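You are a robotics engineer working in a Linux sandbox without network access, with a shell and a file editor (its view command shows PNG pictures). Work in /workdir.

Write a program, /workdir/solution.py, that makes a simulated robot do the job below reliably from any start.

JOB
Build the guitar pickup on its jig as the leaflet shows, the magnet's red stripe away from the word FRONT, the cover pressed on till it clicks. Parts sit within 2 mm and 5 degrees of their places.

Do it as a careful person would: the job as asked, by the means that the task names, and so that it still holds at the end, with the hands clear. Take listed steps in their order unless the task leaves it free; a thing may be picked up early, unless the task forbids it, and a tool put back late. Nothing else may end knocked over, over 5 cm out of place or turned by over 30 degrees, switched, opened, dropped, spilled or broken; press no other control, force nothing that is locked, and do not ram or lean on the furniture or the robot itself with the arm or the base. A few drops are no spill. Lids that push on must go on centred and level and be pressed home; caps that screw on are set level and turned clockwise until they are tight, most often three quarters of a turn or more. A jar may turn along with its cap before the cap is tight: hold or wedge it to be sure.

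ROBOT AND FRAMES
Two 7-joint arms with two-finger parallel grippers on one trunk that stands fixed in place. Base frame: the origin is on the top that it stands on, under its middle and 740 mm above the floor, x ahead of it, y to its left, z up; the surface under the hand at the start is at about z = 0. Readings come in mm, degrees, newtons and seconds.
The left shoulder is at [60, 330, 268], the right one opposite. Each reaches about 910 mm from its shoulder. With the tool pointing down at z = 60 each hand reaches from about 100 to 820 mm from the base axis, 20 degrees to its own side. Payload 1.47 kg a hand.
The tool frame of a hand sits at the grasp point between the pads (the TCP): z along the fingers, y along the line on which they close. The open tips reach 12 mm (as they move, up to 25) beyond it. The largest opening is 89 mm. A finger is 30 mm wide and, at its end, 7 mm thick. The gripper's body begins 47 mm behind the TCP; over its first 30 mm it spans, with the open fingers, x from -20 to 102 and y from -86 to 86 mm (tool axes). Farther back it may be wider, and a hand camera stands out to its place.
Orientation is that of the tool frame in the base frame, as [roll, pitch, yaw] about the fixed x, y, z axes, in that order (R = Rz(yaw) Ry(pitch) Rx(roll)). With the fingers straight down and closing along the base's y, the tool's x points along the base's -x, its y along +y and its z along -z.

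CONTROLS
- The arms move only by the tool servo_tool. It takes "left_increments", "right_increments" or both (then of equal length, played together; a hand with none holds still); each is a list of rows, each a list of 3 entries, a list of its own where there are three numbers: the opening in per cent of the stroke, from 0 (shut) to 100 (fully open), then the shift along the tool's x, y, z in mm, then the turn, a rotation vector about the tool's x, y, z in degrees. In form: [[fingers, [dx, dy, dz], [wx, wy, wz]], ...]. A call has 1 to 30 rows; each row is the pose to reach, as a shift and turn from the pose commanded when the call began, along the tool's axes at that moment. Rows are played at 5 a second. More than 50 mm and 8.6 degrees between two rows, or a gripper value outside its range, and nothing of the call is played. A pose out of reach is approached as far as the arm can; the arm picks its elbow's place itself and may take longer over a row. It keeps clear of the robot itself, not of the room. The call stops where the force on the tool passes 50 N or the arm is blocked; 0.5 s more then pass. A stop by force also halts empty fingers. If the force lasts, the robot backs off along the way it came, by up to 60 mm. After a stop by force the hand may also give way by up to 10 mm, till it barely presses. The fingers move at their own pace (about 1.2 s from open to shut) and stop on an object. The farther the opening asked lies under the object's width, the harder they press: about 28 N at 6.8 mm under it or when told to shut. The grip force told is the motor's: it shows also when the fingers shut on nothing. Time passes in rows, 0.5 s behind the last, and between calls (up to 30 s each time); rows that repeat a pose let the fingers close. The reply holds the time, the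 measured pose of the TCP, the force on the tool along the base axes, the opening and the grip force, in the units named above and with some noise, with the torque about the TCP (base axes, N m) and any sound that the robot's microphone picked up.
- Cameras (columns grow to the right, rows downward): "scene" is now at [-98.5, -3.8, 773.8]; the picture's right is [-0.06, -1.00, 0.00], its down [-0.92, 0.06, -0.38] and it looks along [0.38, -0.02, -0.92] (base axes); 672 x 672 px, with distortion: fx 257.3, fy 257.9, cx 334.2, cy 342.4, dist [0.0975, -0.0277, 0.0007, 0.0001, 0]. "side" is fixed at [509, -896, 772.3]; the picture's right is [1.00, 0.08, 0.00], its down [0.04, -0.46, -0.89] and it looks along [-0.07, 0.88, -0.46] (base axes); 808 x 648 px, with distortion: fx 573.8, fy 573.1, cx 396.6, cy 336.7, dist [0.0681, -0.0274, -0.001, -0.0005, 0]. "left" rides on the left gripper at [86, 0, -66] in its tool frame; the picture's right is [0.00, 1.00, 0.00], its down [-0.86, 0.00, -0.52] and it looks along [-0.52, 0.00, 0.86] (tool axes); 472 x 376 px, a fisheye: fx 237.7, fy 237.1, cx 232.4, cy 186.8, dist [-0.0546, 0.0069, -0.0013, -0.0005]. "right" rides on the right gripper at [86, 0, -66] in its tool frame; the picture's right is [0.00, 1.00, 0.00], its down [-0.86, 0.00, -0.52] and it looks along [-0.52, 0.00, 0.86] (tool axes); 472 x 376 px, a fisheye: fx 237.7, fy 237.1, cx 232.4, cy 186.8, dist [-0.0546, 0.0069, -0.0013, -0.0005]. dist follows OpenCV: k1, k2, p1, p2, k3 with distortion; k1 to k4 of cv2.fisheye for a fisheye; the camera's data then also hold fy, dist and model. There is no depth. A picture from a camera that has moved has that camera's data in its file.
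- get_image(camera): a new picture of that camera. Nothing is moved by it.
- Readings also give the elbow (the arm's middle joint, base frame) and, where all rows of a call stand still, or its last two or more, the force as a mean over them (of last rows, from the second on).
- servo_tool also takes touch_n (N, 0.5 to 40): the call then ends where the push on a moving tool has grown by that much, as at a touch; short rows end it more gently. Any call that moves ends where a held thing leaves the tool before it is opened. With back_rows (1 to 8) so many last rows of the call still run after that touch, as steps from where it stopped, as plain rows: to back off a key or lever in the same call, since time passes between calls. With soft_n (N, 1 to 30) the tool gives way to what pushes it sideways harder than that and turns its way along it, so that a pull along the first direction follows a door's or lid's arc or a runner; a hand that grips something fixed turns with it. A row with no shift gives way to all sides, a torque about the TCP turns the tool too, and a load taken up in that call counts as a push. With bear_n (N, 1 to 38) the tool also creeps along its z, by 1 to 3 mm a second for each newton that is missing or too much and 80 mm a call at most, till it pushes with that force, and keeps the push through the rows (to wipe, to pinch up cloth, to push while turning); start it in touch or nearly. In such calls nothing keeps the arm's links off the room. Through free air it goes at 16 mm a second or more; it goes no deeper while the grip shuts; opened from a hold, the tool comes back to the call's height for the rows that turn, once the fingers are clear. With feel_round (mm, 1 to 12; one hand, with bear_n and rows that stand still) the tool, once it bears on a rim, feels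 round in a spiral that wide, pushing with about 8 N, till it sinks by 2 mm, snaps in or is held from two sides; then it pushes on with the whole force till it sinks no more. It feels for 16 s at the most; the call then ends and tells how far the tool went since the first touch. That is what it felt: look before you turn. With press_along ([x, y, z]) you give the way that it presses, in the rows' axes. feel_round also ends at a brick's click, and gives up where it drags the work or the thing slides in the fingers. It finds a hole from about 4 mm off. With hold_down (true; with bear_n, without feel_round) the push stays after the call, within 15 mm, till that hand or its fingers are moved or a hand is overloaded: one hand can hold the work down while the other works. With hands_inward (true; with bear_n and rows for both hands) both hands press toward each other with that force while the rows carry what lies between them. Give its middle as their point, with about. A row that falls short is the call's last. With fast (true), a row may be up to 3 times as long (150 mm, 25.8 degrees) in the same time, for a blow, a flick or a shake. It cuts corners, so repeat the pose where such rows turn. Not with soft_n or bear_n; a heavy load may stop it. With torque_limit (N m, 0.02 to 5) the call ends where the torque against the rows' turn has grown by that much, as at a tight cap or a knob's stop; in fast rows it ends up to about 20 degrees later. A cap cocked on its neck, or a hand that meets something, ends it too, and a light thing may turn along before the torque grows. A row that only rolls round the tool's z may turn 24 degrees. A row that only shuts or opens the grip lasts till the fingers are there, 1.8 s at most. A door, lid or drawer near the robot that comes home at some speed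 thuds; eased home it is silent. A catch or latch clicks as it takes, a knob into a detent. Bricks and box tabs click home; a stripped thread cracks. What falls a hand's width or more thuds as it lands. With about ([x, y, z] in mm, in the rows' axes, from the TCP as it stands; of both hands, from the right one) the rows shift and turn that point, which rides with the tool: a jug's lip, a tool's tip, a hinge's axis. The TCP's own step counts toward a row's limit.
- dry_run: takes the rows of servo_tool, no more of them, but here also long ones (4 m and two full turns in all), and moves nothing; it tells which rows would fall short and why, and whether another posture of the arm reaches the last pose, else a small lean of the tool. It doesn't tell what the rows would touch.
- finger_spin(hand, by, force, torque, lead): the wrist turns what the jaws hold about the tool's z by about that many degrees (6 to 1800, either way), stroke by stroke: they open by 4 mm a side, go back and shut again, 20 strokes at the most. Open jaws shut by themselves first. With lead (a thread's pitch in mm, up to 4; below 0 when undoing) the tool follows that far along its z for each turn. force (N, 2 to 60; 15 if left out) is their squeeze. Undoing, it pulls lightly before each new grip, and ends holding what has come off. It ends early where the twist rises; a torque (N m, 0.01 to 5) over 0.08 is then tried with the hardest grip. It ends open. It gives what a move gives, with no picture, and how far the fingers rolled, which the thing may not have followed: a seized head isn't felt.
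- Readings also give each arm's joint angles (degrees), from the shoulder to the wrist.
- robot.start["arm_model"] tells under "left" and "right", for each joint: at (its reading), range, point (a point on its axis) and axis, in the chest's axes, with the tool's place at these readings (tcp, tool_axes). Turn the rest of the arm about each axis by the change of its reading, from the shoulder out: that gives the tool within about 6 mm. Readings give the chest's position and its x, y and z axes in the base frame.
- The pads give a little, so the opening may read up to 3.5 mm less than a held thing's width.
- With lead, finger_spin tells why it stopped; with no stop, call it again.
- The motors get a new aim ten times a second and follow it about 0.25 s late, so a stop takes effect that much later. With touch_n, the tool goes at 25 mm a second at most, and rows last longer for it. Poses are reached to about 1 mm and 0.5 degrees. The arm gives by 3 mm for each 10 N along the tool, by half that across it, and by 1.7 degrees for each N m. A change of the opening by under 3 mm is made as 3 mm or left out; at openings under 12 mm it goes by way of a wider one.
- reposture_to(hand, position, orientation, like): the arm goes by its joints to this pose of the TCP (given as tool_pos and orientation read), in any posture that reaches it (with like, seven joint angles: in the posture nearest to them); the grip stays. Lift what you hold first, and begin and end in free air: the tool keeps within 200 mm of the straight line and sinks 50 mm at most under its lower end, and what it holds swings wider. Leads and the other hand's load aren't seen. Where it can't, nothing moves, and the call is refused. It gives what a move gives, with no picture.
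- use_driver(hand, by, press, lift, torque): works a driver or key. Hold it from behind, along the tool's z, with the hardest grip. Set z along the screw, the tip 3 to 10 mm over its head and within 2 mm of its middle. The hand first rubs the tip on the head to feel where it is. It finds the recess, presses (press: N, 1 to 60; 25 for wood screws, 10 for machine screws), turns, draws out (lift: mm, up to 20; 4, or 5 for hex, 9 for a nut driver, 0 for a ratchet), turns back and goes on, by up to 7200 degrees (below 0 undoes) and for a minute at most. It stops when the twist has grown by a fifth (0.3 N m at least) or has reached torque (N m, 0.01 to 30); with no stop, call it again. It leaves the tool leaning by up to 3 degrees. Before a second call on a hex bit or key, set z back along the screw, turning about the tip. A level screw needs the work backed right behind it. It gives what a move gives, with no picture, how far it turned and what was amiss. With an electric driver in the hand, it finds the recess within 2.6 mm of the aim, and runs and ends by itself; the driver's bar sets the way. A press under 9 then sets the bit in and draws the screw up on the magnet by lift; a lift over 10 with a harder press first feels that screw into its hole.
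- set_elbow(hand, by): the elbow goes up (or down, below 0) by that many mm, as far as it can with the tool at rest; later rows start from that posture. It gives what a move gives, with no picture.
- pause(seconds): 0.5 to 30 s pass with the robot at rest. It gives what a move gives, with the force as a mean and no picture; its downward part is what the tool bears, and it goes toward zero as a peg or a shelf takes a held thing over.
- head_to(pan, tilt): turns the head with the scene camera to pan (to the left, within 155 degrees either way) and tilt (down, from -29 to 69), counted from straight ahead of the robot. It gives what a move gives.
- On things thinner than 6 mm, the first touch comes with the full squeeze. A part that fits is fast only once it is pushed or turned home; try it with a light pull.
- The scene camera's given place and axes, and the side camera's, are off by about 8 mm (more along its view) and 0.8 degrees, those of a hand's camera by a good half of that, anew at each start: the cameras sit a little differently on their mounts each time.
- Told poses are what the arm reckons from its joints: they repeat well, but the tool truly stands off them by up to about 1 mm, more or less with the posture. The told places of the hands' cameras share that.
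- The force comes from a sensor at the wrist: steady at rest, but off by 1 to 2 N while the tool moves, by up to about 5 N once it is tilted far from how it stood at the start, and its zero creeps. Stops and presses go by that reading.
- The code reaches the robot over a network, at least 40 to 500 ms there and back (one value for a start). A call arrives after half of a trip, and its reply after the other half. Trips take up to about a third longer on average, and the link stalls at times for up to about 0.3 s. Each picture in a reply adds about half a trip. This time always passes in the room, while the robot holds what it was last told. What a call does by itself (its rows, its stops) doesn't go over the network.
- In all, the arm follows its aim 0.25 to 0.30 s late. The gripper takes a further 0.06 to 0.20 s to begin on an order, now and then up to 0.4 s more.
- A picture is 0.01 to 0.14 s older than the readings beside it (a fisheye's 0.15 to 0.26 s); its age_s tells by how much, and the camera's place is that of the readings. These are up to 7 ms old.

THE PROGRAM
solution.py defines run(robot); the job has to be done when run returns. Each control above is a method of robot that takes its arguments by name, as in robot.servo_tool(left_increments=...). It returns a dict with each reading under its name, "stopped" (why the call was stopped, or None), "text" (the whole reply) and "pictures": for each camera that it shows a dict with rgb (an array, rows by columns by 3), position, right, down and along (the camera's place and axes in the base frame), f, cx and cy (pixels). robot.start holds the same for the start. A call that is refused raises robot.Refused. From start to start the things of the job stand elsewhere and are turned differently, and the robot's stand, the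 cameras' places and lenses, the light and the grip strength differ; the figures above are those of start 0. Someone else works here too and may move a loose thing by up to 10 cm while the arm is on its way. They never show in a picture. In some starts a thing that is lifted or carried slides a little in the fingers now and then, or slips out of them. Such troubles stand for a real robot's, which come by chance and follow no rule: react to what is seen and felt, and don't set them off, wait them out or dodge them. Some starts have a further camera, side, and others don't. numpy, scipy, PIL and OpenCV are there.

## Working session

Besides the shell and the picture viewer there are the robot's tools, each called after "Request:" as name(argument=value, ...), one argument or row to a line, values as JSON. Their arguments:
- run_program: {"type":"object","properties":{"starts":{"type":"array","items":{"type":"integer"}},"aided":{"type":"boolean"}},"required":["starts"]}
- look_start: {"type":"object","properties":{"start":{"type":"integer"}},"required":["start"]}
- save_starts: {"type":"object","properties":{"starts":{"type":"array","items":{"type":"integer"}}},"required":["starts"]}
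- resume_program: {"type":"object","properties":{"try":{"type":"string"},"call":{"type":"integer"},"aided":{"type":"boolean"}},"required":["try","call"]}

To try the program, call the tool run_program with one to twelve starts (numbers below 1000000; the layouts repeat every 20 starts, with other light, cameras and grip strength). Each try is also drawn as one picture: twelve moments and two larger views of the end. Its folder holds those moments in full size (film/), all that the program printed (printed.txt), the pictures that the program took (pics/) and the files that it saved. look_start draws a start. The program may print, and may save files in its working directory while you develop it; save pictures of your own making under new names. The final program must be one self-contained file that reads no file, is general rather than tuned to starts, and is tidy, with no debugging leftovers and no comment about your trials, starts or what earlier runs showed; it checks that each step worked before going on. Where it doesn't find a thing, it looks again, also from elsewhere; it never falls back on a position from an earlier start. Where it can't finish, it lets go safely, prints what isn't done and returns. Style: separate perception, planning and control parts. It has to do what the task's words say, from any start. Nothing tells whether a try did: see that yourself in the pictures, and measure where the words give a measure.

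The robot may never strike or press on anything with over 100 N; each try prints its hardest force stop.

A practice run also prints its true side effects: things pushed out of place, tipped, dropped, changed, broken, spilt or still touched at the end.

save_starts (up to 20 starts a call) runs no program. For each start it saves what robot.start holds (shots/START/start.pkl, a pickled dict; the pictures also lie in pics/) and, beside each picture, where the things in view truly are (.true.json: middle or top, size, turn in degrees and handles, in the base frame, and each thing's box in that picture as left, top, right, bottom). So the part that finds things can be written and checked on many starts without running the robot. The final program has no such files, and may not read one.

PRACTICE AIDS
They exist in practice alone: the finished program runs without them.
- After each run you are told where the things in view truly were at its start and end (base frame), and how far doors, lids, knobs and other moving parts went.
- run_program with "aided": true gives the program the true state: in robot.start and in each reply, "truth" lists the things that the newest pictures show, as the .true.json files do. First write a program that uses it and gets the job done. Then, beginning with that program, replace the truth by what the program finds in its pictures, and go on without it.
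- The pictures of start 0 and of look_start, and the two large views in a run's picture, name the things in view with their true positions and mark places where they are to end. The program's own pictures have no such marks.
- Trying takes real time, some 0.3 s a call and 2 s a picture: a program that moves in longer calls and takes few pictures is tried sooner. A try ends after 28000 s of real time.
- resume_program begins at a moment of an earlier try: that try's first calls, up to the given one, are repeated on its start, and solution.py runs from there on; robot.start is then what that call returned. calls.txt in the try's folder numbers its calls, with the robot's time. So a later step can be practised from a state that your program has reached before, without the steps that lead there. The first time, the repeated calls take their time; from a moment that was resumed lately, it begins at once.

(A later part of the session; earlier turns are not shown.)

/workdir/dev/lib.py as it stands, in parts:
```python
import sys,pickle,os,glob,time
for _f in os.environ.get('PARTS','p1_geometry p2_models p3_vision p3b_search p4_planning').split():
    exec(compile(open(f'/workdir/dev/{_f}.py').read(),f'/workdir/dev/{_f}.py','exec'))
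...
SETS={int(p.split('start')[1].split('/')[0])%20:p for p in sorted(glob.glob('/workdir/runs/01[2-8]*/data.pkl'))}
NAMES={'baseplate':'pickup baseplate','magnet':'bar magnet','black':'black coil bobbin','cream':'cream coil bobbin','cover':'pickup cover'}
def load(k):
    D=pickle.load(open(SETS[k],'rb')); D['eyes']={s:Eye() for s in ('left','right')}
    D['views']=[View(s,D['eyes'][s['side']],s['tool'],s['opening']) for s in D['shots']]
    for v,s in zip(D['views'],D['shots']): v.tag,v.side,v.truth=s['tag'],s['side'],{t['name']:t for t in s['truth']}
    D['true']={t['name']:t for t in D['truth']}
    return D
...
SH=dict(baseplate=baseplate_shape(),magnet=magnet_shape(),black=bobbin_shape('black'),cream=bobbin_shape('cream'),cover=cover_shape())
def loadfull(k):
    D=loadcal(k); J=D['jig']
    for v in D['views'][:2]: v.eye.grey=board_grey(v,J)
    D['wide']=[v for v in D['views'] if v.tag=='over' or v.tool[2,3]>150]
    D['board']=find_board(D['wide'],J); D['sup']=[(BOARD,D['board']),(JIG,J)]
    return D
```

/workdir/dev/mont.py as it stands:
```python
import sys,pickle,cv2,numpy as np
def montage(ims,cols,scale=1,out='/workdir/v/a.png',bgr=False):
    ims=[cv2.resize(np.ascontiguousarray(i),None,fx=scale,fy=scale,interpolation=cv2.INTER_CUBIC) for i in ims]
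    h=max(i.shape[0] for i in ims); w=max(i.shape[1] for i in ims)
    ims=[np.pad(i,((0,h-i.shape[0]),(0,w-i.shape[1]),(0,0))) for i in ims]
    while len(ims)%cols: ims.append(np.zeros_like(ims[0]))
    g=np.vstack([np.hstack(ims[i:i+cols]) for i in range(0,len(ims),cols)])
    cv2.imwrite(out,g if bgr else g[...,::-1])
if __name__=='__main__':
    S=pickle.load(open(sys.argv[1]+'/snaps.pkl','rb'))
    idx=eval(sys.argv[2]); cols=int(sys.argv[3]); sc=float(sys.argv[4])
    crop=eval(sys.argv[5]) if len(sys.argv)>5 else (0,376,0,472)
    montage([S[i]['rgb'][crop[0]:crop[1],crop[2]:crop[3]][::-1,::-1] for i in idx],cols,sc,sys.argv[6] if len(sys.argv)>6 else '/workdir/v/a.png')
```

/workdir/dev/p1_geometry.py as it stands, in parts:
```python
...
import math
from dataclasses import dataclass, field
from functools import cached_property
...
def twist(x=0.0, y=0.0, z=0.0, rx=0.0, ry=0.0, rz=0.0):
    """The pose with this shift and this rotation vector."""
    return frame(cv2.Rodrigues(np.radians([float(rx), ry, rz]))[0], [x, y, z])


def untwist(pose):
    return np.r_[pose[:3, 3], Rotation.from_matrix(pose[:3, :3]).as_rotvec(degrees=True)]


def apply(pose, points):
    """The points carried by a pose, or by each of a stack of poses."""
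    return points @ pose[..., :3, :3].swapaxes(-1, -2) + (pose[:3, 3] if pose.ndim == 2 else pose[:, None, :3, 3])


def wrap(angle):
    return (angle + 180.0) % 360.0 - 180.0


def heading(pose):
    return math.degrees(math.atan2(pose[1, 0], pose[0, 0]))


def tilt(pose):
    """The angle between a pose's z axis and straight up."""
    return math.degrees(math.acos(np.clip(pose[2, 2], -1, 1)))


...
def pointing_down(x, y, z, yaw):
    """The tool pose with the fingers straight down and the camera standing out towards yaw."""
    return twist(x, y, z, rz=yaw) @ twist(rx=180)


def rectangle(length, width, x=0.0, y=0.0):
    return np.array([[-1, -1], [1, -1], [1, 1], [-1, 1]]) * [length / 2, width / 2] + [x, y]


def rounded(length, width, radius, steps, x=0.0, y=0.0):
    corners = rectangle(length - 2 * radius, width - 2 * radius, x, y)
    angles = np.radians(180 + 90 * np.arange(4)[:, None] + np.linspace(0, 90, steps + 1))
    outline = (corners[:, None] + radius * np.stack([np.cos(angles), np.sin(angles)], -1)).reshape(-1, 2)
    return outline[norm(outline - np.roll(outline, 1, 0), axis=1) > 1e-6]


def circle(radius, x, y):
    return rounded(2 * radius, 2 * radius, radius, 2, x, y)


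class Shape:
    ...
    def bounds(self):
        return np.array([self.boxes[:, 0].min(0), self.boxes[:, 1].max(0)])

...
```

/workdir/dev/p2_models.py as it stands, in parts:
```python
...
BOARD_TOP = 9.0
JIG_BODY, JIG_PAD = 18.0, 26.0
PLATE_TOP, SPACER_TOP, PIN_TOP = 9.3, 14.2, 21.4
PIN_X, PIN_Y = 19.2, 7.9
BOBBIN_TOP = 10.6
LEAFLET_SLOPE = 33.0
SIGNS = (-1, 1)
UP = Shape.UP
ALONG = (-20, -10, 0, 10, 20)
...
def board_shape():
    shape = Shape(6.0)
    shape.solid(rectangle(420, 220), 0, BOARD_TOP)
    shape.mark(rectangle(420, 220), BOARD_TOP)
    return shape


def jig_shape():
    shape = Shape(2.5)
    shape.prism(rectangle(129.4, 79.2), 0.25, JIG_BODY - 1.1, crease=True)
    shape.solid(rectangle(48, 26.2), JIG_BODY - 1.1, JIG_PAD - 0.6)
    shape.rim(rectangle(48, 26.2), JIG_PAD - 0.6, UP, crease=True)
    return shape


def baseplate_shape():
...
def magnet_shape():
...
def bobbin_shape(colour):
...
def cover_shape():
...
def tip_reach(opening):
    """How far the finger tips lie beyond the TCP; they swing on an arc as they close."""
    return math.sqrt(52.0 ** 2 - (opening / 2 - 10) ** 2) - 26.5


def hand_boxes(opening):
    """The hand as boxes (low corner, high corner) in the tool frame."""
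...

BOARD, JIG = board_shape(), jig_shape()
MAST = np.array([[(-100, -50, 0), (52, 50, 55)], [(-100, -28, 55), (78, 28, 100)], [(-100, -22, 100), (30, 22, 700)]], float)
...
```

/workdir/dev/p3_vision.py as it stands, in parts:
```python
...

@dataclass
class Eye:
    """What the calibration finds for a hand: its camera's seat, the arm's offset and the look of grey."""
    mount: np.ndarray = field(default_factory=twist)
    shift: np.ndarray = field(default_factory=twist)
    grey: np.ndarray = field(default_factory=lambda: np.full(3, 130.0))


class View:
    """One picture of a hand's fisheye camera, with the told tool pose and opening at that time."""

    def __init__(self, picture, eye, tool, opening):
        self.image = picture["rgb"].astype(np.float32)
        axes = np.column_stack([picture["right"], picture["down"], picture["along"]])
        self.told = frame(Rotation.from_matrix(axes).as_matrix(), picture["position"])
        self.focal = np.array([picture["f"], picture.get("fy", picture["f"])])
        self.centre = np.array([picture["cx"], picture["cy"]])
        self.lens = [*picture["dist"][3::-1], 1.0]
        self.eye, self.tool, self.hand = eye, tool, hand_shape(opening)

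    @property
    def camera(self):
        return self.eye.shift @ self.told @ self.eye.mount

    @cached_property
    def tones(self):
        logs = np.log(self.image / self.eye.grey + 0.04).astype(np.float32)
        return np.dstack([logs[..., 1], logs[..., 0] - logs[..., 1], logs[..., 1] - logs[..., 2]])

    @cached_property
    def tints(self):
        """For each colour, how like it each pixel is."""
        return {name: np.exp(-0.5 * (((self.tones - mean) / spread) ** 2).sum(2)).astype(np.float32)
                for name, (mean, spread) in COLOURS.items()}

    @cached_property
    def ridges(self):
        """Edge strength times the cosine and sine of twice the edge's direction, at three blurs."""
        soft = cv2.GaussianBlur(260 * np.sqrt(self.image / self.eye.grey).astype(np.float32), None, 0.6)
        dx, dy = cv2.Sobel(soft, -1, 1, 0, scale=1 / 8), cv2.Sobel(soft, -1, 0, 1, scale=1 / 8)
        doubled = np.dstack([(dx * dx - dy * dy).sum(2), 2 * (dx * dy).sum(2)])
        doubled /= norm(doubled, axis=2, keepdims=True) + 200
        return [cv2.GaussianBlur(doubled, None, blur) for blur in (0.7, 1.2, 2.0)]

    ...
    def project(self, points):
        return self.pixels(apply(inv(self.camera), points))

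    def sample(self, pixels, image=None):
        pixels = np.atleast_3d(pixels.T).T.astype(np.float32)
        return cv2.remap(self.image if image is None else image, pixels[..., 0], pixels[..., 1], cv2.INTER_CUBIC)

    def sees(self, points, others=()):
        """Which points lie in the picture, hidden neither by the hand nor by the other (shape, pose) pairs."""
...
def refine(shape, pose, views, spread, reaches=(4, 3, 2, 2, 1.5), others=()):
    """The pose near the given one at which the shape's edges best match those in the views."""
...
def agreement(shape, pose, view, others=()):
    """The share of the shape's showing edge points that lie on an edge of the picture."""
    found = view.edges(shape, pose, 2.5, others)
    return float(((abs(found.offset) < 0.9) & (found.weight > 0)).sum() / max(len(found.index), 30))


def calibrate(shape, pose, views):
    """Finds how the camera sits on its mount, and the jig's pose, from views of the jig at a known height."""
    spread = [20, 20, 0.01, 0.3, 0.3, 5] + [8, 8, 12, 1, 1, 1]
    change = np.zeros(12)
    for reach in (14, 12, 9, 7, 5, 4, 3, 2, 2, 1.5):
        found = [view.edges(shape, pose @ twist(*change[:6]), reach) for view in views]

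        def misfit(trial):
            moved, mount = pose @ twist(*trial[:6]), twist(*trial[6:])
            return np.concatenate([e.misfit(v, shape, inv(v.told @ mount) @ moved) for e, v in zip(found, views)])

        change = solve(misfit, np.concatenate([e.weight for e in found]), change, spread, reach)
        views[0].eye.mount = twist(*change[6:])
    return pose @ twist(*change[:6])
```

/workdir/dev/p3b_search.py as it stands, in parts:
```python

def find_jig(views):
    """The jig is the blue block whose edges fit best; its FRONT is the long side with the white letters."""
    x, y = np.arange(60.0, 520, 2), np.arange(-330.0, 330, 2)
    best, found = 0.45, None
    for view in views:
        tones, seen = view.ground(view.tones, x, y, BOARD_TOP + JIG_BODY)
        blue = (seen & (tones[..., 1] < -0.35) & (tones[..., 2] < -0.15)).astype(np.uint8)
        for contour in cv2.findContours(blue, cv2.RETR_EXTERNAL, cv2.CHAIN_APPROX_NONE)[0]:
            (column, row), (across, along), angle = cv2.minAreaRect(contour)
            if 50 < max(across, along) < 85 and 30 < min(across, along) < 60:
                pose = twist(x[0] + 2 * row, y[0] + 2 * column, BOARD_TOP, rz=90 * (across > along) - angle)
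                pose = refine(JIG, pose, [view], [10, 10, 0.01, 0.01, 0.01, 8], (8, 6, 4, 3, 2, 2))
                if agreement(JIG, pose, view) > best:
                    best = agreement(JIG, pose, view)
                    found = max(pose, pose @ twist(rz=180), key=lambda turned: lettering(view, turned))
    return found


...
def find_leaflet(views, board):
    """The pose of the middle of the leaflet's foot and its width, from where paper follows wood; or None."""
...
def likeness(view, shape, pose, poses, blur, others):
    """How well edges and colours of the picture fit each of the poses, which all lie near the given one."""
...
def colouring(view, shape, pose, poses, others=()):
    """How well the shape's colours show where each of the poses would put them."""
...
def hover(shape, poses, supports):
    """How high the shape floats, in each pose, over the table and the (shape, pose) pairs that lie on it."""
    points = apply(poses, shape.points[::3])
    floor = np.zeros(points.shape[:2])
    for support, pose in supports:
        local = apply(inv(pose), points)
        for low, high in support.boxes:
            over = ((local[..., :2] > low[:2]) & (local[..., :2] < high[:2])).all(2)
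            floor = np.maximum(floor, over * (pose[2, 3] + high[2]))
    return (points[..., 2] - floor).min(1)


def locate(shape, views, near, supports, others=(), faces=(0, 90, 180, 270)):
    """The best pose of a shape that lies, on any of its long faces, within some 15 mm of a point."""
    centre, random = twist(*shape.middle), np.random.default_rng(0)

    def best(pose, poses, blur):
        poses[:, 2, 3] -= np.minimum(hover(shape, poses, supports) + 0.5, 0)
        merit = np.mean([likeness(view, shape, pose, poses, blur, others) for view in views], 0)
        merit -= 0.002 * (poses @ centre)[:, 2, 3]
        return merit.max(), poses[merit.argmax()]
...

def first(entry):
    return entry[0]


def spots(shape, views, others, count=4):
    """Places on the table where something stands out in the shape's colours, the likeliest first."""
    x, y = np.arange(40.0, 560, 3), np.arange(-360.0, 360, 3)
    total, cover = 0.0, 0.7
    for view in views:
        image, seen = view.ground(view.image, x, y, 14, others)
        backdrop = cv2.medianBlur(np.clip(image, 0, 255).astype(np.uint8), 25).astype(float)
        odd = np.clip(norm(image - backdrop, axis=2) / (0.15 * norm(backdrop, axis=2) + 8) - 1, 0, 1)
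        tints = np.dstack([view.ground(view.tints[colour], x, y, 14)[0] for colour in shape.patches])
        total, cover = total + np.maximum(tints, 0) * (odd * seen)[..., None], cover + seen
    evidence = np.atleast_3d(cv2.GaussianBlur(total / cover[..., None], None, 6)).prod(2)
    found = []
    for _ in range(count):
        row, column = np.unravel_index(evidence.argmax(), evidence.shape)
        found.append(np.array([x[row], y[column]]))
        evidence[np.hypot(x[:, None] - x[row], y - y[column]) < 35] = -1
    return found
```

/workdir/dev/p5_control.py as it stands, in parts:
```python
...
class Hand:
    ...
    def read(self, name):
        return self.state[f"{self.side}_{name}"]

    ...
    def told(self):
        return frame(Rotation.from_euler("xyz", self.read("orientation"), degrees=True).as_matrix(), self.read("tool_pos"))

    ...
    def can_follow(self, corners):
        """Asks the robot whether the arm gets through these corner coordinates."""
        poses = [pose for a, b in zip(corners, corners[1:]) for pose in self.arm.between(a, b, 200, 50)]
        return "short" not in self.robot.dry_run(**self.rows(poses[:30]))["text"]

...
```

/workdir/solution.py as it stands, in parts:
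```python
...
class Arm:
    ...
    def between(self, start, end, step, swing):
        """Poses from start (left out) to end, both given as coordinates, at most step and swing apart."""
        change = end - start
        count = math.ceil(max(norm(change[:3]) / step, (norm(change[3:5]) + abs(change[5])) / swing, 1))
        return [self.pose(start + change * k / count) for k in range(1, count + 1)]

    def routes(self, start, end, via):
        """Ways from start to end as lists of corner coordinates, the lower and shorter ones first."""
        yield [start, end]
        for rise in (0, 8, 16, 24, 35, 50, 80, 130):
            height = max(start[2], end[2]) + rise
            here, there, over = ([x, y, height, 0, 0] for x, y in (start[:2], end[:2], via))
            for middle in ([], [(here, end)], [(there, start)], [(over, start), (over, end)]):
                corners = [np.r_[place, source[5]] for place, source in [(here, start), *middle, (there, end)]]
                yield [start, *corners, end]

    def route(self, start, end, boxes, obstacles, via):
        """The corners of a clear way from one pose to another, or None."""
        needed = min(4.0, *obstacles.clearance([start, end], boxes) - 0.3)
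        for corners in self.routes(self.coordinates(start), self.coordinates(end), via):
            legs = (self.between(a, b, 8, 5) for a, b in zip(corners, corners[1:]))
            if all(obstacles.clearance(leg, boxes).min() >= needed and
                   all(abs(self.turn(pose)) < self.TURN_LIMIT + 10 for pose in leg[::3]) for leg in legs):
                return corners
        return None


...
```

```bash
cd /workdir; python3 - <<'E'
s=open('dev/p2_models.py').read()
i=s.index('BOARD, JIG = ')
s=s[:i]+'''@dataclass
class Grip:
    """A way to pinch a part: across it (yaw 0) or from end to end (yaw 90), at a height in the part."""
    yaw: float
    width: float
    height: float
    depths: tuple
    shifts: tuple = (0, -8, 8)

    def tool(self, flip, depth, shift, lean=0.0):
        """The tool in the part's frame, with the tips depth past the pinch and shifted along the pads."""
        along_pads = twist(z=self.height, rz=self.yaw) @ twist(ry=lean) @ twist(shift)
        return along_pads @ pointing_down(0, 0, tip_reach(self.width) - depth, flip)


@dataclass(eq=False)
class Part:
    """A part with its seat on the baseplate (that of the baseplate is on the jig).

    It meets its guides entry above the seat, and has passed their tips when it is less than slack above it.
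    """
    name: str
    shape: Shape
    seat: np.ndarray
    entry: float
    slack: float
    fitting_grips: list
    other_grips: list
    turns: tuple = (0, 180)


BOARD, JIG = board_shape(), jig_shape()
BOBBIN_ACROSS = Grip(0, 15.1, 5.3, (3.5, 2))
BASEPLATE = Part("baseplate", baseplate_shape(), twist(z=JIG_BODY), 9, 2.5,
                 [Grip(0, 31.9, 8.6, (4.6, 3), (0, -6, 6))],
                 [Grip(90, 60, 8.6, (4.6, 3)), Grip(90, 84.9, 0.6, (4, 2))])
MAGNET = Part("magnet", magnet_shape(), twist(z=PLATE_TOP), 12.5, 3.9,
              [Grip(0, 10.3, 2.4, (0.4,), (0,))], [Grip(90, 49.7, 2.4, (1.2, 0.4))], turns=(0,))
BLACK = Part("black bobbin", bobbin_shape("black"), twist(0, -PIN_Y, SPACER_TOP), 7.5, 3.5,
             [Grip(90, 58, 5.3, (3, 1, -1), (0, -4, 4, -7, 7))], [BOBBIN_ACROSS])
CREAM = Part("cream bobbin", bobbin_shape("cream"), twist(0, PIN_Y, SPACER_TOP), 11, 3.5,
             [Grip(90, 58, 5.3, (3, 1, -1), (5, -5, 8, -8))], [BOBBIN_ACROSS])
COVER = Part("cover", cover_shape(), twist(z=7.9), 17.5, 3.5,
             [Grip(0, 35.6, 12, (5, 2), (0, -6, 6)), Grip(90, 63.6, 12, (5, 2), (0,))], [])
PARTS = (BASEPLATE, MAGNET, BLACK, CREAM, COVER)

MAGNET_REST = np.array([[(-18, -4, -8), (18, 4, 0)]], float)
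MAST = np.array([[(-100, -50, 0), (52, 50, 55)], [(-100, -28, 55), (78, 28, 100)],
                 [(-100, -22, 100), (30, 22, 700)]], float)
TABLE = np.array([[(-500, -900, -100), (900, 900, 0)]], float)
'''
open('dev/p2_models.py','w').write(s)

s=open('dev/p3_vision.py').read()
s=s.replace('''        return [cv2.GaussianBlur(doubled, None, blur) for blur in (0.7, 1.2, 2.0)]''','''        zoom = 1.6 if self.told[2, 3] < 185 else 1.0
        return [cv2.GaussianBlur(doubled, None, blur) for blur in (0.7, 1.2 * zoom, 2 * zoom)]''')
s=s.replace('''    """Finds how the camera sits on its mount, and the jig's pose, from views of the jig at a known height."""''','''    """Finds how the camera sits on its mount, and the told pose of a shape that lies at a known height."""''')
open('dev/p3_vision.py','w').write(s)

s=open('dev/p3b_search.py').read()
s=s.replace('''            over = ((local[..., :2] > low[:2]) & (local[..., :2] < high[:2])).all(2)''','''            over = ((local[..., :2] > low[:2] + 1.2) & (local[..., :2] < high[:2] - 1.2)).all(2)''')
i=s.index('def locate'); j=s.index('def spots')
s=s[:i]+'''def first(entry):
    return entry[0]


class Search:
    """Looks in some views for the pose of a shape that rests on the supports, among other things that may hide it."""

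    def __init__(self, shape, views, supports, others):
        self.shape, self.views, self.supports, self.others = shape, views, supports, others
        self.centre, self.random = twist(*shape.middle), np.random.default_rng(0)

    def best(self, pose, poses, blur):
        """The best of some poses near the given one, with its merit; lower poses are the likelier ones."""
        poses[:, 2, 3] -= np.minimum(hover(self.shape, poses, self.supports) + 0.5, 0)
        merit = np.mean([likeness(view, self.shape, pose, poses, blur, self.others) for view in self.views], 0)
        merit -= 0.002 * (poses @ self.centre)[:, 2, 3]
        return merit.max(), poses[merit.argmax()]

    def polish(self, pose, spread):
        pose = refine(self.shape, pose, self.views, spread, (2, 2, 1.5), self.others)
        return self.best(pose, pose[None].copy(), 0)

    def climb(self, pose):
        for size, blur in ((1, 2), (1, 2), (0.7, 2), (0.5, 1), (0.35, 1), (0.25, 1), (0.15, 1)):
            steps = self.random.normal(size=(160, 6)) * (self.random.random((160, 6)) < 0.6) * size * [2, 2, 3, 10, 4, 5]
            steps[0] = 0
            turns = np.tile(np.eye(4), (len(steps), 1, 1))
            turns[:, :3, :3] = Rotation.from_rotvec(steps[:, 3:], degrees=True).as_matrix()
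            poses = pose @ self.centre @ turns @ inv(self.centre)
            poses[:, :3, 3] += steps[:, :3]
            pose = self.best(pose, poses, blur)[1]
        return self.polish(pose, [2, 2, 2, 5, 5, 5])

    def around(self, point, radius):
        """The best pose, on any of the long faces, with its middle near the point; and its merit."""
        steps = np.linspace(-radius, radius, 11)
        shifts, starts = np.array([twist(x, y) for x in steps for y in steps]), []
        for roll in (0, 90, 180, 270):
            tried = []
            for yaw in range(0, 180, 12):
                poses = shifts @ twist(*point[:2], rz=yaw) @ twist(rx=roll) @ inv(self.centre)
                poses[:, 2, 3] -= hover(self.shape, poses, self.supports)
                tried.append(self.best(poses[len(poses) // 2].copy(), poses, 2))
            starts += [pose for _, pose in sorted(tried, key=first, reverse=True)[:1 if roll else 3]]
        middle = max(map(self.climb, starts), key=first)[1] @ self.centre
        flips = [middle @ twist(rx=roll) @ twist(rz=yaw) @ inv(self.centre) for roll in (0, 180) for yaw in (0, 180)]
        return max(map(self.climb, flips), key=first)

    def level(self, merit, pose):
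        """The pose laid level and down on its support, if that fits the pictures about as well."""
        flat = twist(*(pose @ self.centre)[:3, 3], rz=heading(pose)) @ inv(self.centre)
        height = hover(self.shape, flat[None], self.supports)[0]
        if abs(height) < 2.5:
            flat[2, 3] -= height
        flat_merit, flat = self.polish(flat, [2, 2, 0.01 if abs(height) < 2.5 else 2, 0.01, 0.01, 3])
        return flat if tilt(pose) < 10 and flat_merit > merit - 0.08 else pose


def poles_up(pose, views):
    """A bobbin's pose, turned over if it is the other flange that has the poles."""
    turned, vote = pose @ twist(z=BOBBIN_TOP, rx=180), 0.0
    poles = np.array([[(x, 0, BOBBIN_TOP)] for x in (-14.4, -4.8, 4.8, 14.4)])
    ring = np.c_[circle(1, 0, 0), np.zeros(8)]
    for view, (sign, guess) in itertools.product(views, ((1, pose), (-1, turned))):
        eye = apply(inv(guess), view.camera[:3, 3])
        facing = eye[2] / norm(eye)
        if facing > 0.3 and view.sees(apply(guess, poles[:, 0])).all():
            on, beside = (view.sample(view.project((poles + size * ring) @ guess[:3, :3].T + guess[:3, 3]), view.tones)
                          for size in (1.2, 4.4))
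            contrast = np.sqrt(((on - np.median(beside, 1, keepdims=True)) ** 2).sum(2).mean())
            vote += sign * facing * (min(contrast, 0.3) - 0.15)
    return pose if vote >= 0 else turned


'''+s[j:]
s+='''

class Scene:
    """What is known of where the things are."""

    def __init__(self):
        self.jig = self.board = self.leaflet = self.rest = None
        self.loose, self.fitted = {}, {}

    def pose(self, part):
        return self.jig @ self.fitted[part] if part in self.fitted else self.loose[part]

    def middle(self, part):
        return apply(self.pose(part), part.shape.middle)

    def seat(self, part):
        return self.jig @ part.seat if part is BASEPLATE else self.pose(BASEPLATE) @ part.seat

    def things(self, but=None):
        parts = [part for part in (*self.fitted, *self.loose) if part is not but]
        return [(JIG, self.jig)] + [(part.shape, self.pose(part)) for part in parts]

    def supports(self, but=None):
        fitted = [(part.shape, self.pose(part)) for part in self.fitted if part is not but]
        return [(BOARD, self.board), (JIG, self.jig), *fitted]

    def search(self, part, views):
        return Search(part.shape, views, self.supports(part), self.things(part))

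    def shows(self, part, pose, view):
        return agreement(part.shape, pose, view, self.things(part))

    def move_jig(self, pose):
        """Takes a new measure of the jig; the board and the magnet's rest are one piece with it."""
        change = pose @ inv(self.jig)
        self.jig, self.board = pose, change @ self.board
        self.rest = None if self.rest is None else change @ self.rest

    def seek(self, part, views):
        """Looks for a loose part all over the views, and tells whether it was found."""
        self.loose.pop(part, None)
        best = 0.25
        for spot in spots(part.shape, views, self.things()):
            patch = np.r_[spot, 14] + np.c_[rectangle(30, 30), np.zeros(4)]
            nearest = sorted(views, key=lambda view: norm(view.camera[:3, 3] - patch[0]) / (0.05 + view.sees(patch).mean()))
            merit, pose = self.search(part, nearest[:3]).around(spot, 20)
            if merit > best:
                best, self.loose[part] = merit, pose
            if best > 0.42:
                break
        return part in self.loose

    def measure(self, part, views):
        """Measures a loose part in close views, and tells whether it lies about where it was expected."""
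        search = self.search(part, views)
        merit, pose = max(search.around(self.middle(part), 12), search.climb(self.loose[part]), key=first)
        if part in (BLACK, CREAM):
            pose = poles_up(pose, views)
        if merit < 0.25 or min(self.shows(part, pose, view) for view in views) < 0.4:
            return False
        self.loose[part] = pose = search.level(merit, pose)
        if part is MAGNET and self.rest is None and hover(part.shape, pose[None], self.supports())[0] > 5:
            self.rest = pose
        return True

    def missing(self, view):
        """The loose parts that ought to show in the view but do not."""
        gone = []
        for part, pose in self.loose.items():
            box = apply(pose, np.array(list(itertools.product(*part.shape.bounds.T))))
            if view.sees(box, self.things(part)).all() and norm(view.camera[:3, 3] - pose[:3, 3]) < 300:
                nearby = refine(part.shape, pose, [view], [2, 2, 0.5, 2, 2, 3], (3, 2, 2), self.things(part))
                if likeness(view, part.shape, nearby, nearby[None], 0, self.things(part))[0] < 0.15:
                    gone.append(part)
        return gone

    def seated(self, part, views):
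        """Checks in close views that the part sits in its place, and notes exactly where."""
        self.loose.pop(part, None)
        self.fitted.pop(part, None)
        self.move_jig(refine(JIG, self.jig, views, LEVEL, (4, 3, 2, 1.5), self.things()[1:]))
        seat, others = self.seat(part), self.things()
        pose = refine(part.shape, seat, views, [2, 2, 2, 3, 3, 3], (4, 3, 2, 2, 1.5), others)
        offset = untwist(inv(seat) @ pose)
        tints = np.mean([colouring(view, part.shape, pose, pose[None], others) for view in views])
        edges = np.mean([self.shows(part, pose, view) for view in views])
        roll = 9 if part is MAGNET else 4
        if edges < 0.55 or tints < 0.08 or (abs(offset) > [1.8, 1.5, 2.0, roll, 2.2, 3]).any():
            return False
        self.fitted[part] = inv(self.jig) @ refine(part.shape, seat, views, LEVEL, (3, 2, 2, 1.5), others)
        return True
'''
s=s.replace('''def find_jig(views):''','''LEVEL = (3, 3, 0.01, 0.01, 0.01, 3)


def find_jig(views):''')
open('dev/p3b_search.py','w').write(s)
E
cat > dev/p4_planning.py <<'E'


# ======================================================================================== planning

class Obstacles:
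    """The things of a scene as boxes that a hand has to keep clear of, each with its own margin."""

    def __init__(self, scene, but=None):
        bodies = [(twist(), TABLE, 0), (twist(), MAST, 8), (scene.board, BOARD.boxes, 0), (scene.jig, JIG.boxes, 0.3)]
        if scene.leaflet is not None:
            foot, width = scene.leaflet
            sheet = np.array([[(-width / 2 - 10, -2, -20), (width / 2 + 10, 30, 320)]])
            bodies.append((foot @ twist(rx=-LEAFLET_SLOPE), sheet, 4))
        if scene.rest is not None:
            bodies.append((scene.rest, MAGNET_REST, 0))
        bodies += [(scene.pose(part), part.shape.bounds[None], 0.3)
                   for part in (*scene.fitted, *scene.loose) if part is not but]
        entries = [(inv(pose @ twist(*(low + high) / 2)), (high - low) / 2, margin)
                   for pose, boxes, margin in bodies for low, high in boxes]
        self.into, self.half, self.margin = map(np.array, zip(*entries))

    def clearances(self, poses, boxes):
        """How far the boxes that ride on each pose stay outside each obstacle's margin (separating axes)."""
        relative = self.into @ np.asarray(poses)[:, None]
        turn, shift = relative[..., :3, :3], relative[..., None, :3, 3]
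        moving = turn.swapaxes(-1, -2)
        fixed = np.broadcast_to(np.eye(3), turn.shape)
        axes = np.concatenate([fixed, moving, *(np.cross(unit, moving) for unit in np.eye(3))], -2)
        length = norm(axes, axis=-1, keepdims=True)
        axes = np.where(length > 1e-4, axes / np.maximum(length, 1e-4), UP).swapaxes(-1, -2)
        apart = abs((boxes.mean(1) @ moving + shift) @ axes)
        apart -= (boxes[:, 1] - boxes[:, 0]) / 2 @ abs(moving @ axes) + self.half[:, None] @ abs(axes)
        return apart.max(-1).min(-1) - self.margin

    def clearance(self, poses, boxes):
        return self.clearances(poses, boxes).min()


class Arm:
    """Describes tool poses by position, lean and yaw, with the yaw counted the way the wrist can turn."""

    TURN_LIMIT = 148.0

    def __init__(self, shoulder):
        self.shoulder = np.array(shoulder[:2], float)

    def azimuth(self, position):
        return math.degrees(math.atan2(*(position[:2] - self.shoulder)[::-1]))

    def coordinates(self, pose):
        axis = pose[:3, 2]
        lean = np.array([axis[1], -axis[0]]) / np.sinc(math.acos(np.clip(-axis[2], -1, 1)) / math.pi)
        yaw = heading(twist(0, 0, 0, *-np.degrees(lean)) @ pose)
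        azimuth = self.azimuth(pose[:3, 3])
        return np.r_[pose[:3, 3], np.degrees(lean), azimuth + wrap(yaw - azimuth)]

    @staticmethod
    def pose(coordinates):
        return twist(*coordinates[:5]) @ pointing_down(0, 0, 0, coordinates[5])

    def turn(self, pose):
        return self.coordinates(pose)[5] - self.azimuth(pose[:3, 3])

    def strain(self, pose):
        """How awkward a pose is; infinite near the wrist's stops, the arms' stands or a stretched wrist."""
        wrist, lean = pose[:2, 3] - 200 * pose[:2, 2], 180 - tilt(pose)
        own, other = norm(wrist - self.shoulder), norm(wrist - self.shoulder * [1, -1])
        outward = pose[:2, 3] - self.shoulder
        lean_in = math.degrees(math.atan2(pose[:2, 2] @ outward / norm(outward), -pose[2, 2]))
        turn = abs(self.turn(pose))
        if not 185 < own < 760 or other < 150 or lean > 62 or lean_in > 0.04 * norm(outward) - 5 or turn > self.TURN_LIMIT:
            return math.inf
        return 0.5 * (max(0, 280 - own) + max(0, 230 - other) + max(0, turn - 115) + lean) + 0.2 * max(0, own - 560)

    def between(self, start, end, step, swing):
        """Poses from start (left out) to end, both given as coordinates, at most step and swing apart."""
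        change = end - start
        count = math.ceil(max(norm(change[:3]) / step, (norm(change[3:5]) + abs(change[5])) / swing, 1))
        return [self.pose(start + change * k / count) for k in range(1, count + 1)]

    def routes(self, start, end, via):
        """Ways from start to end as lists of corner coordinates, the lower and shorter ones first."""
        yield [start, end]
        for rise in (0, 8, 16, 24, 35, 50, 80, 130):
            height = max(start[2], end[2]) + rise
            here, there = (np.r_[source[:2], height, source[3:]] for source in (start, end))
            over = [np.r_[via[:2], height, source[3:]] for source in (start, end)]
            for middle in ([], [np.r_[here[:3], end[3:]]], [np.r_[there[:3], start[3:]]], over):
                yield [start, here, *middle, there, end]

    def route(self, start, end, boxes, obstacles, via, margin):
        """The corners of a clear way from one pose to another, or None."""
        needed = np.minimum(margin, obstacles.clearances([start, end], boxes).min(0) - 0.5)
        for corners in self.routes(self.coordinates(start), self.coordinates(end), via):
            legs = (self.between(a, b, 8, 5) for a, b in zip(corners, corners[1:]))
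            if all((obstacles.clearances(leg, boxes) >= needed).all() and
                   all(abs(self.turn(pose)) < self.TURN_LIMIT + 10 for pose in leg[::3]) for leg in legs):
                return corners
        return None


# Where a point lies for a look at it: how far towards the camera's side of the TCP, and how far below.
CLOSE = ((-10, 55), (-10, 80), (60, 70), (-70, 85), (60, 110), (-110, 110))
WIDE = ((0, 175), (70, 185), (-70, 175))


def outlooks(arm, here, point, stances, obstacles, taken):
    """Poses, with their costs, from which the camera sees a point from another side than in the views taken."""
    boxes, options = hand_boxes(FULL_OPENING), []
    for (rank, (ahead, below)), turn in itertools.product(enumerate(stances), range(-135, 136, 15)):
        pose = pointing_down(*point[:2], point[2] + below, arm.azimuth(point) + turn) @ twist(-ahead)
        ray = apply(pose, CAMERA) - point
        rays = [view.camera[:3, 3] - point for view in taken]
        apart = min([math.degrees(math.acos(min(ray @ other / norm(ray) / norm(other), 1))) for other in rays] + [45])
        cost = arm.strain(pose) + 15 * rank + 4 * (45 - apart) + 0.1 * abs(arm.turn(pose) - arm.turn(here))
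        if cost < math.inf and apart > 15 and obstacles.clearance([pose], boxes) > 5:
            options.append((cost, [pose], pose))
    return options


@dataclass
class Move:
    """Takes a part with the tool at a pose in the part's frame, and puts it at the target."""
    part: Part
    tool: np.ndarray
    width: float
    opening: float
    target: np.ndarray = None
    fits: bool = False

    def approach(self, pose):
        """The tool's pose with its tips just clear of the part that lies at the given pose."""
        corners = apply(inv(self.tool), np.array(list(itertools.product(*self.part.shape.bounds.T))))
        return pose @ self.tool @ twist(z=corners[:, 2].min() - tip_reach(self.opening) - 10)

    def room(self, pose, obstacles):
        """The hand's clearance on its way in to the part at this pose, and while it closes."""
        way = [pose @ self.tool @ twist(z=-back) for back in (0, 12, 25, 40)]
        return min(obstacles.clearance(way, hand_boxes(self.opening)), obstacles.clearance(way[:1], hand_boxes(self.width)))

    def waypoints(self, pose):
        grasp, place = pose @ self.tool, self.target @ self.tool
        return [self.approach(pose), grasp, twist(z=30) @ grasp, twist(z=30) @ place, place]


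def grasps(arm, part, pose, grips, leans, obstacles):
    """The moves, as yet without a target, with which the arm can take a part, and their costs."""
    for (rank, grip), flip, lean in itertools.product(enumerate(grips), (0, 180), leans):
        if abs((pose @ grip.tool(flip, 0, 0))[2, 1]) > 0.5 or arm.strain(pose @ grip.tool(flip, 0, 0, lean)) == math.inf:
            continue
        for (shallow, depth), shift in itertools.product(enumerate(grip.depths), grip.shifts):
            for play in (8, 5):
                move = Move(part, grip.tool(flip, depth, shift, lean), grip.width, min(grip.width + play, FULL_OPENING))
                room = move.room(pose, obstacles)
                if room > 0.8:
                    cost = 15 * rank + 6 * shallow + abs(shift) + 3 * (8 - play) + 8 * max(0, 2 - room)
                    yield cost + arm.strain(pose @ move.tool), move
                    break


def fittings(arm, scene, part):
    """Moves that take a part straight to its seat."""
    pose, options = scene.loose[part], []
    for cost, move in grasps(arm, part, pose, part.fitting_grips, [0], Obstacles(scene, part)):
        for turn in part.turns:
            target = scene.seat(part) @ twist(rz=turn)
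            towards_front = (inv(scene.jig) @ target @ move.tool)[1, 3] < PIN_Y
            if not (part is CREAM and towards_front):
                fitting = replace(move, target=target, fits=True)
                options.append((cost + arm.strain(target @ move.tool), fitting.waypoints(pose), fitting))
    return [option for option in options if option[0] < math.inf]


def free_places(scene, part, obstacles):
    """Spots on the board with room for a part, with their costs."""
    radius, places = norm(part.shape.bounds[1, :2]), []
    box = np.array([[(-radius, -radius, 0), (radius, radius, 5)]])
    for x, y in itertools.product(np.linspace(-1, 1, 17) * (200 - radius), np.linspace(-1, 1, 8) * (100 - radius)):
        place = scene.board @ twist(x, y, BOARD_TOP)
        room = obstacles.clearances([place], box)[0, 1 + len(MAST) + 1:].min()
        way = norm(place[:2, 3] - scene.middle(part)[:2])
        if room > -6 and way > 25:
            places.append((0.1 * way + 3 * max(0, 20 - room) + 0.5 * max(0, 190 - place[0, 3]), place))
    return sorted(places, key=first)[:6]


def layings(arm, scene, part):
    """Moves that lay a part down on a free spot, as nearly upright as one grip can turn it."""
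    pose, obstacles, centre = scene.loose[part], Obstacles(scene, part), twist(*part.shape.middle)
    roll = math.degrees(math.atan2(pose[2, 1], pose[2, 2]))
    side = math.copysign(1, roll)
    rolls = [(0, 0)] if abs(roll) < 50 else [(0, 0), (15, 15 * side), (30, 25 * side), (300, 90 * side)]
    if abs(roll) > 125:
        rolls = [(0, 90), (0, -90), (20, 105), (20, -105), (300, 180)]
    grips = part.fitting_grips + part.other_grips
    taken = sorted(grasps(arm, part, pose, grips, range(-180, 180, 10), obstacles), key=first)
    places, options = free_places(scene, part, obstacles), []
    for roll_cost, new_roll in rolls:
        lying = twist(rx=new_roll) @ inv(centre)
        lying[2, 3] -= apply(lying, part.shape.points)[:, 2].min()
        bare = twist(1000, 0, 0.5) @ lying
        usable = [(cost, move) for cost, move in taken if tilt(bare @ move.tool) > 118 and
                  abs((bare @ move.tool)[2, 1]) < 0.1 and
                  apply(bare @ move.tool, corners(hand_boxes(move.opening)))[:, 2].min() > 0]
        for (cost, move), (place_cost, place), yaw in itertools.product(usable[:8], places, range(0, 360, 30)):
            laying = replace(move, target=place @ twist(rz=yaw) @ lying)
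            total = roll_cost + cost + place_cost + arm.strain(laying.target @ move.tool) + 0.2 * abs(wrap(2 * yaw))
            if total < math.inf:
                options.append((total, laying))
    clear = (entry for entry in sorted(options, key=first) if entry[1].room(twist(z=1) @ entry[1].target, obstacles) > 0.4)
    return [(cost, move.waypoints(pose), move) for cost, move in itertools.islice(clear, 200)]
E
python3 - <<'E'
s=open('/workdir/dev/p1_geometry.py').read()
s=s.replace("from dataclasses import dataclass, field","from dataclasses import dataclass, field, replace")
s=s.replace('''def rectangle(''','''def corners(boxes):
    """The corner points of boxes that are each given by their lowest and highest corner."""
    return np.array([point for box in np.reshape(boxes, (-1, 2, 3)) for point in itertools.product(*box.T)])


def rectangle(''')
s=s.replace('''    corners = rectangle(length - 2 * radius''','''    centres = rectangle(length - 2 * radius''').replace("outline = (corners[:, None]","outline = (centres[:, None]")
open('/workdir/dev/p1_geometry.py','w').write(s)
s=open('/workdir/dev/p2_models.py').read()
s=s.replace("SIGNS = (-1, 1)\n","FULL_OPENING = 88.9\nCAMERA = np.array([86.0, 0.0, -66.0])\nSIGNS = (-1, 1)\n")
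open('/workdir/dev/p2_models.py','w').write(s)
for f in ('p3b_search','p4_planning'):
    s=open(f'/workdir/dev/{f}.py').read()
    s=s.replace("np.array(list(itertools.product(*part.shape.bounds.T)))","corners(part.shape.bounds)")
    s=s.replace('''        corners = apply(inv(self.tool), np.array(list(itertools.product(*self.part.shape.bounds.T))))
        return pose @ self.tool @ twist(z=corners[:, 2].min() - tip_reach(self.opening) - 10)''','''        nearest = apply(inv(self.tool), corners(self.part.shape.bounds))[:, 2].min()
        return pose @ self.tool @ twist(z=nearest - tip_reach(self.opening) - 10)''')
    s=s.replace('''        for corners in self.routes(''','''        for way in self.routes(''').replace("zip(corners, corners[1:])","zip(way, way[1:])").replace("return corners\n","return way\n")
    s=s.replace("as lists of corner coordinates","as lists of coordinates").replace("The corners of a clear way","A clear way")
    open(f'/workdir/dev/{f}.py','w').write(s)
E
cat > dev/s11.py <<'E'
exec(open('/workdir/dev/lib.py').read())
R=pickle.load(open('/workdir/dev/poses.pkl','rb')); PT=dict(zip(SH,PARTS)); arms={'L':Arm((60,330)),'R':Arm((60,-330))}
for k in eval(sys.argv[1]):
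    if k not in SETS: continue
    D=loadfull(k); S=Scene(); S.jig,S.board=D['jig'],D['board']; S.leaflet=find_leaflet(D['wide'],S.board); t0=time.time(); msg=f'{k:2d}'
    for p in (MAGNET,COVER,CREAM,BASEPLATE,BLACK):
        if not S.seek(p,D['wide']): msg+=f' NOTFOUND {p.name}'
    t1=time.time()
    for n,p in PT.items():
        vs=[v for v in D['views'] if v.tag==NAMES[n]]
        ok=S.measure(p,vs)
        if not ok: S.seek(p,vs[1:]); msg+=' (moved)'
        m=twist(*p.shape.middle); e=min((untwist(inv(R[k,n]@m)@S.loose[p]@m@twist(rz=a)) for a in p.turns),key=lambda e:norm(e[3:]))
        msg+=f' | {n[:5]} t{tilt(S.loose[p]):.0f}'+(f' ERR{e}' if norm(e[:3])>1.3 or norm(e[3:])>7 else '')
        gone=[q.name for v in vs for q in S.missing(v)]
        if gone: msg+=f' gone{gone}'
        o={a:fittings(arm,S,p) for a,arm in arms.items()}
        if not any(o.values()): o={a:layings(arm,S,p) for a,arm in arms.items()}; msg+=' LAY'
        msg+=' '+'/'.join(f'{min(map(first,v)):.0f}' if v else '-' for v in o.values())
        del S.loose[p]; S.fitted[p]=inv(S.jig)@S.seat(p)
    print(msg,f'{t1-t0:.0f}+{time.time()-t1:.0f}s',flush=True)
E
export OMP_NUM_THREADS=1 OPENBLAS_NUM_THREADS=1; time (python3 dev/s11.py "range(10)" > v/o1.txt 2>&1 & python3 dev/s11.py "range(10,20)" > v/o2.txt 2>&1; wait); cat v/o1.txt v/o2.txt
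```

```text
 0 | basep t7 LAY 45/63 | magne t0 6/- | black t0 0/4 | cream t15 LAY 43/- | cover t0 0/1 21+29s
 1 | basep t7 -/47 | magne t0 5/15 | black t0 7/0 | cream t0 5/18 | cover t0 0/0 20+28s
 2 (moved) | basep t1 LAY 127/97 | magne t0 6/- | black t0 ERR[ 0.47  0.73  1.28  0.2  -0.34 -0.03] 0/6 | cream t0 12/33 | cover t0 0/5 20+30s
 3 | basep t7 28/15 | magne t0 0/- | black t0 0/17 | cream t24 43/- | cover t0 0/0 20+26s
 4 | basep t0 0/0 | magne t0 5/14 | black t0 0/0 | cream t20 ERR[ 0.59 -0.21  1.88 21.82  1.34  0.51] 27/21 | cover t0 0/0 19+26s
 5 | basep t0 19/0 | magne t0 5/14 | black t0 9/13 | cream t0 29/15 | cover t0 7/1 19+27s
 6 | basep t0 26/5 | magne t0 1/21 | black t0 0/14 | cream t15 24/37 | cover t0 0/0 31+27s
 7 | basep t0 18/0 | magne t0 5/14 | black t0 10/0 | cream t0 5/5 | cover t0 0/0 23+26s
 8 | basep t7 10/10 | magne t0 5/14 | black t0 0/2 | cream t89 ERR[  0.01  -0.04   0.04 179.93  -0.1    0.07] LAY 87/108 | cover t0 0/0 35+32s
 9 | basep t9 15/11 | magne t0 0/- | black t133 ERR[ 98.53  31.98   9.63 134.3    2.92   3.02] LAY 58/59 | cream t0 LAY -/- | cover t0 0/0 38+33s
10 | basep t7 10/10 | magne t0 5/15 | black t0 LAY 50/47 | cream t25 LAY 37/76 | cover t0 4/2 21+28s
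11 | basep t7 24/24 | magne t0 5/15 | black t0 0/0 | cream t0 LAY 83/60 | cover t0 0/0 20+28s
13 | basep t8 LAY 52/33 | magne t0 6/- | black t0 0/0 | cream t13 LAY 42/- | cover t0 0/9 21+29s
14 | basep t7 LAY -/- | magne t0 31/- | black t0 -/0 | cream t0 14/38 | cover t0 0/7 21+28s
15 | basep t7 10/10 | magne t0 5/15 | black t0 0/0 | cream t0 5/5 | cover t0 3/0 19+26s
16 | basep t0 LAY 82/65 | magne t0 2/21 | black t0 0/0 | cream t0 22/51 | cover t0 0/0 29+26s
17 | basep t0 24/24 | magne t0 2/21 | black t13 32/18 | cream t0 5/5 | cover t0 0/0 20+27s
18 | basep t0 0/0 | magne t0 0/- | black t0 0/17 | cream t0 LAY 77/61 | cover t0 0/0 20+27s
19 | basep t0 28/15 | magne t0 5/14 | black t0 4/4 | cream t0 5/5 | cover t0 0/0 20+29s
real	8m56.653s
user	16m12.384s
sys	0m0.863s
```

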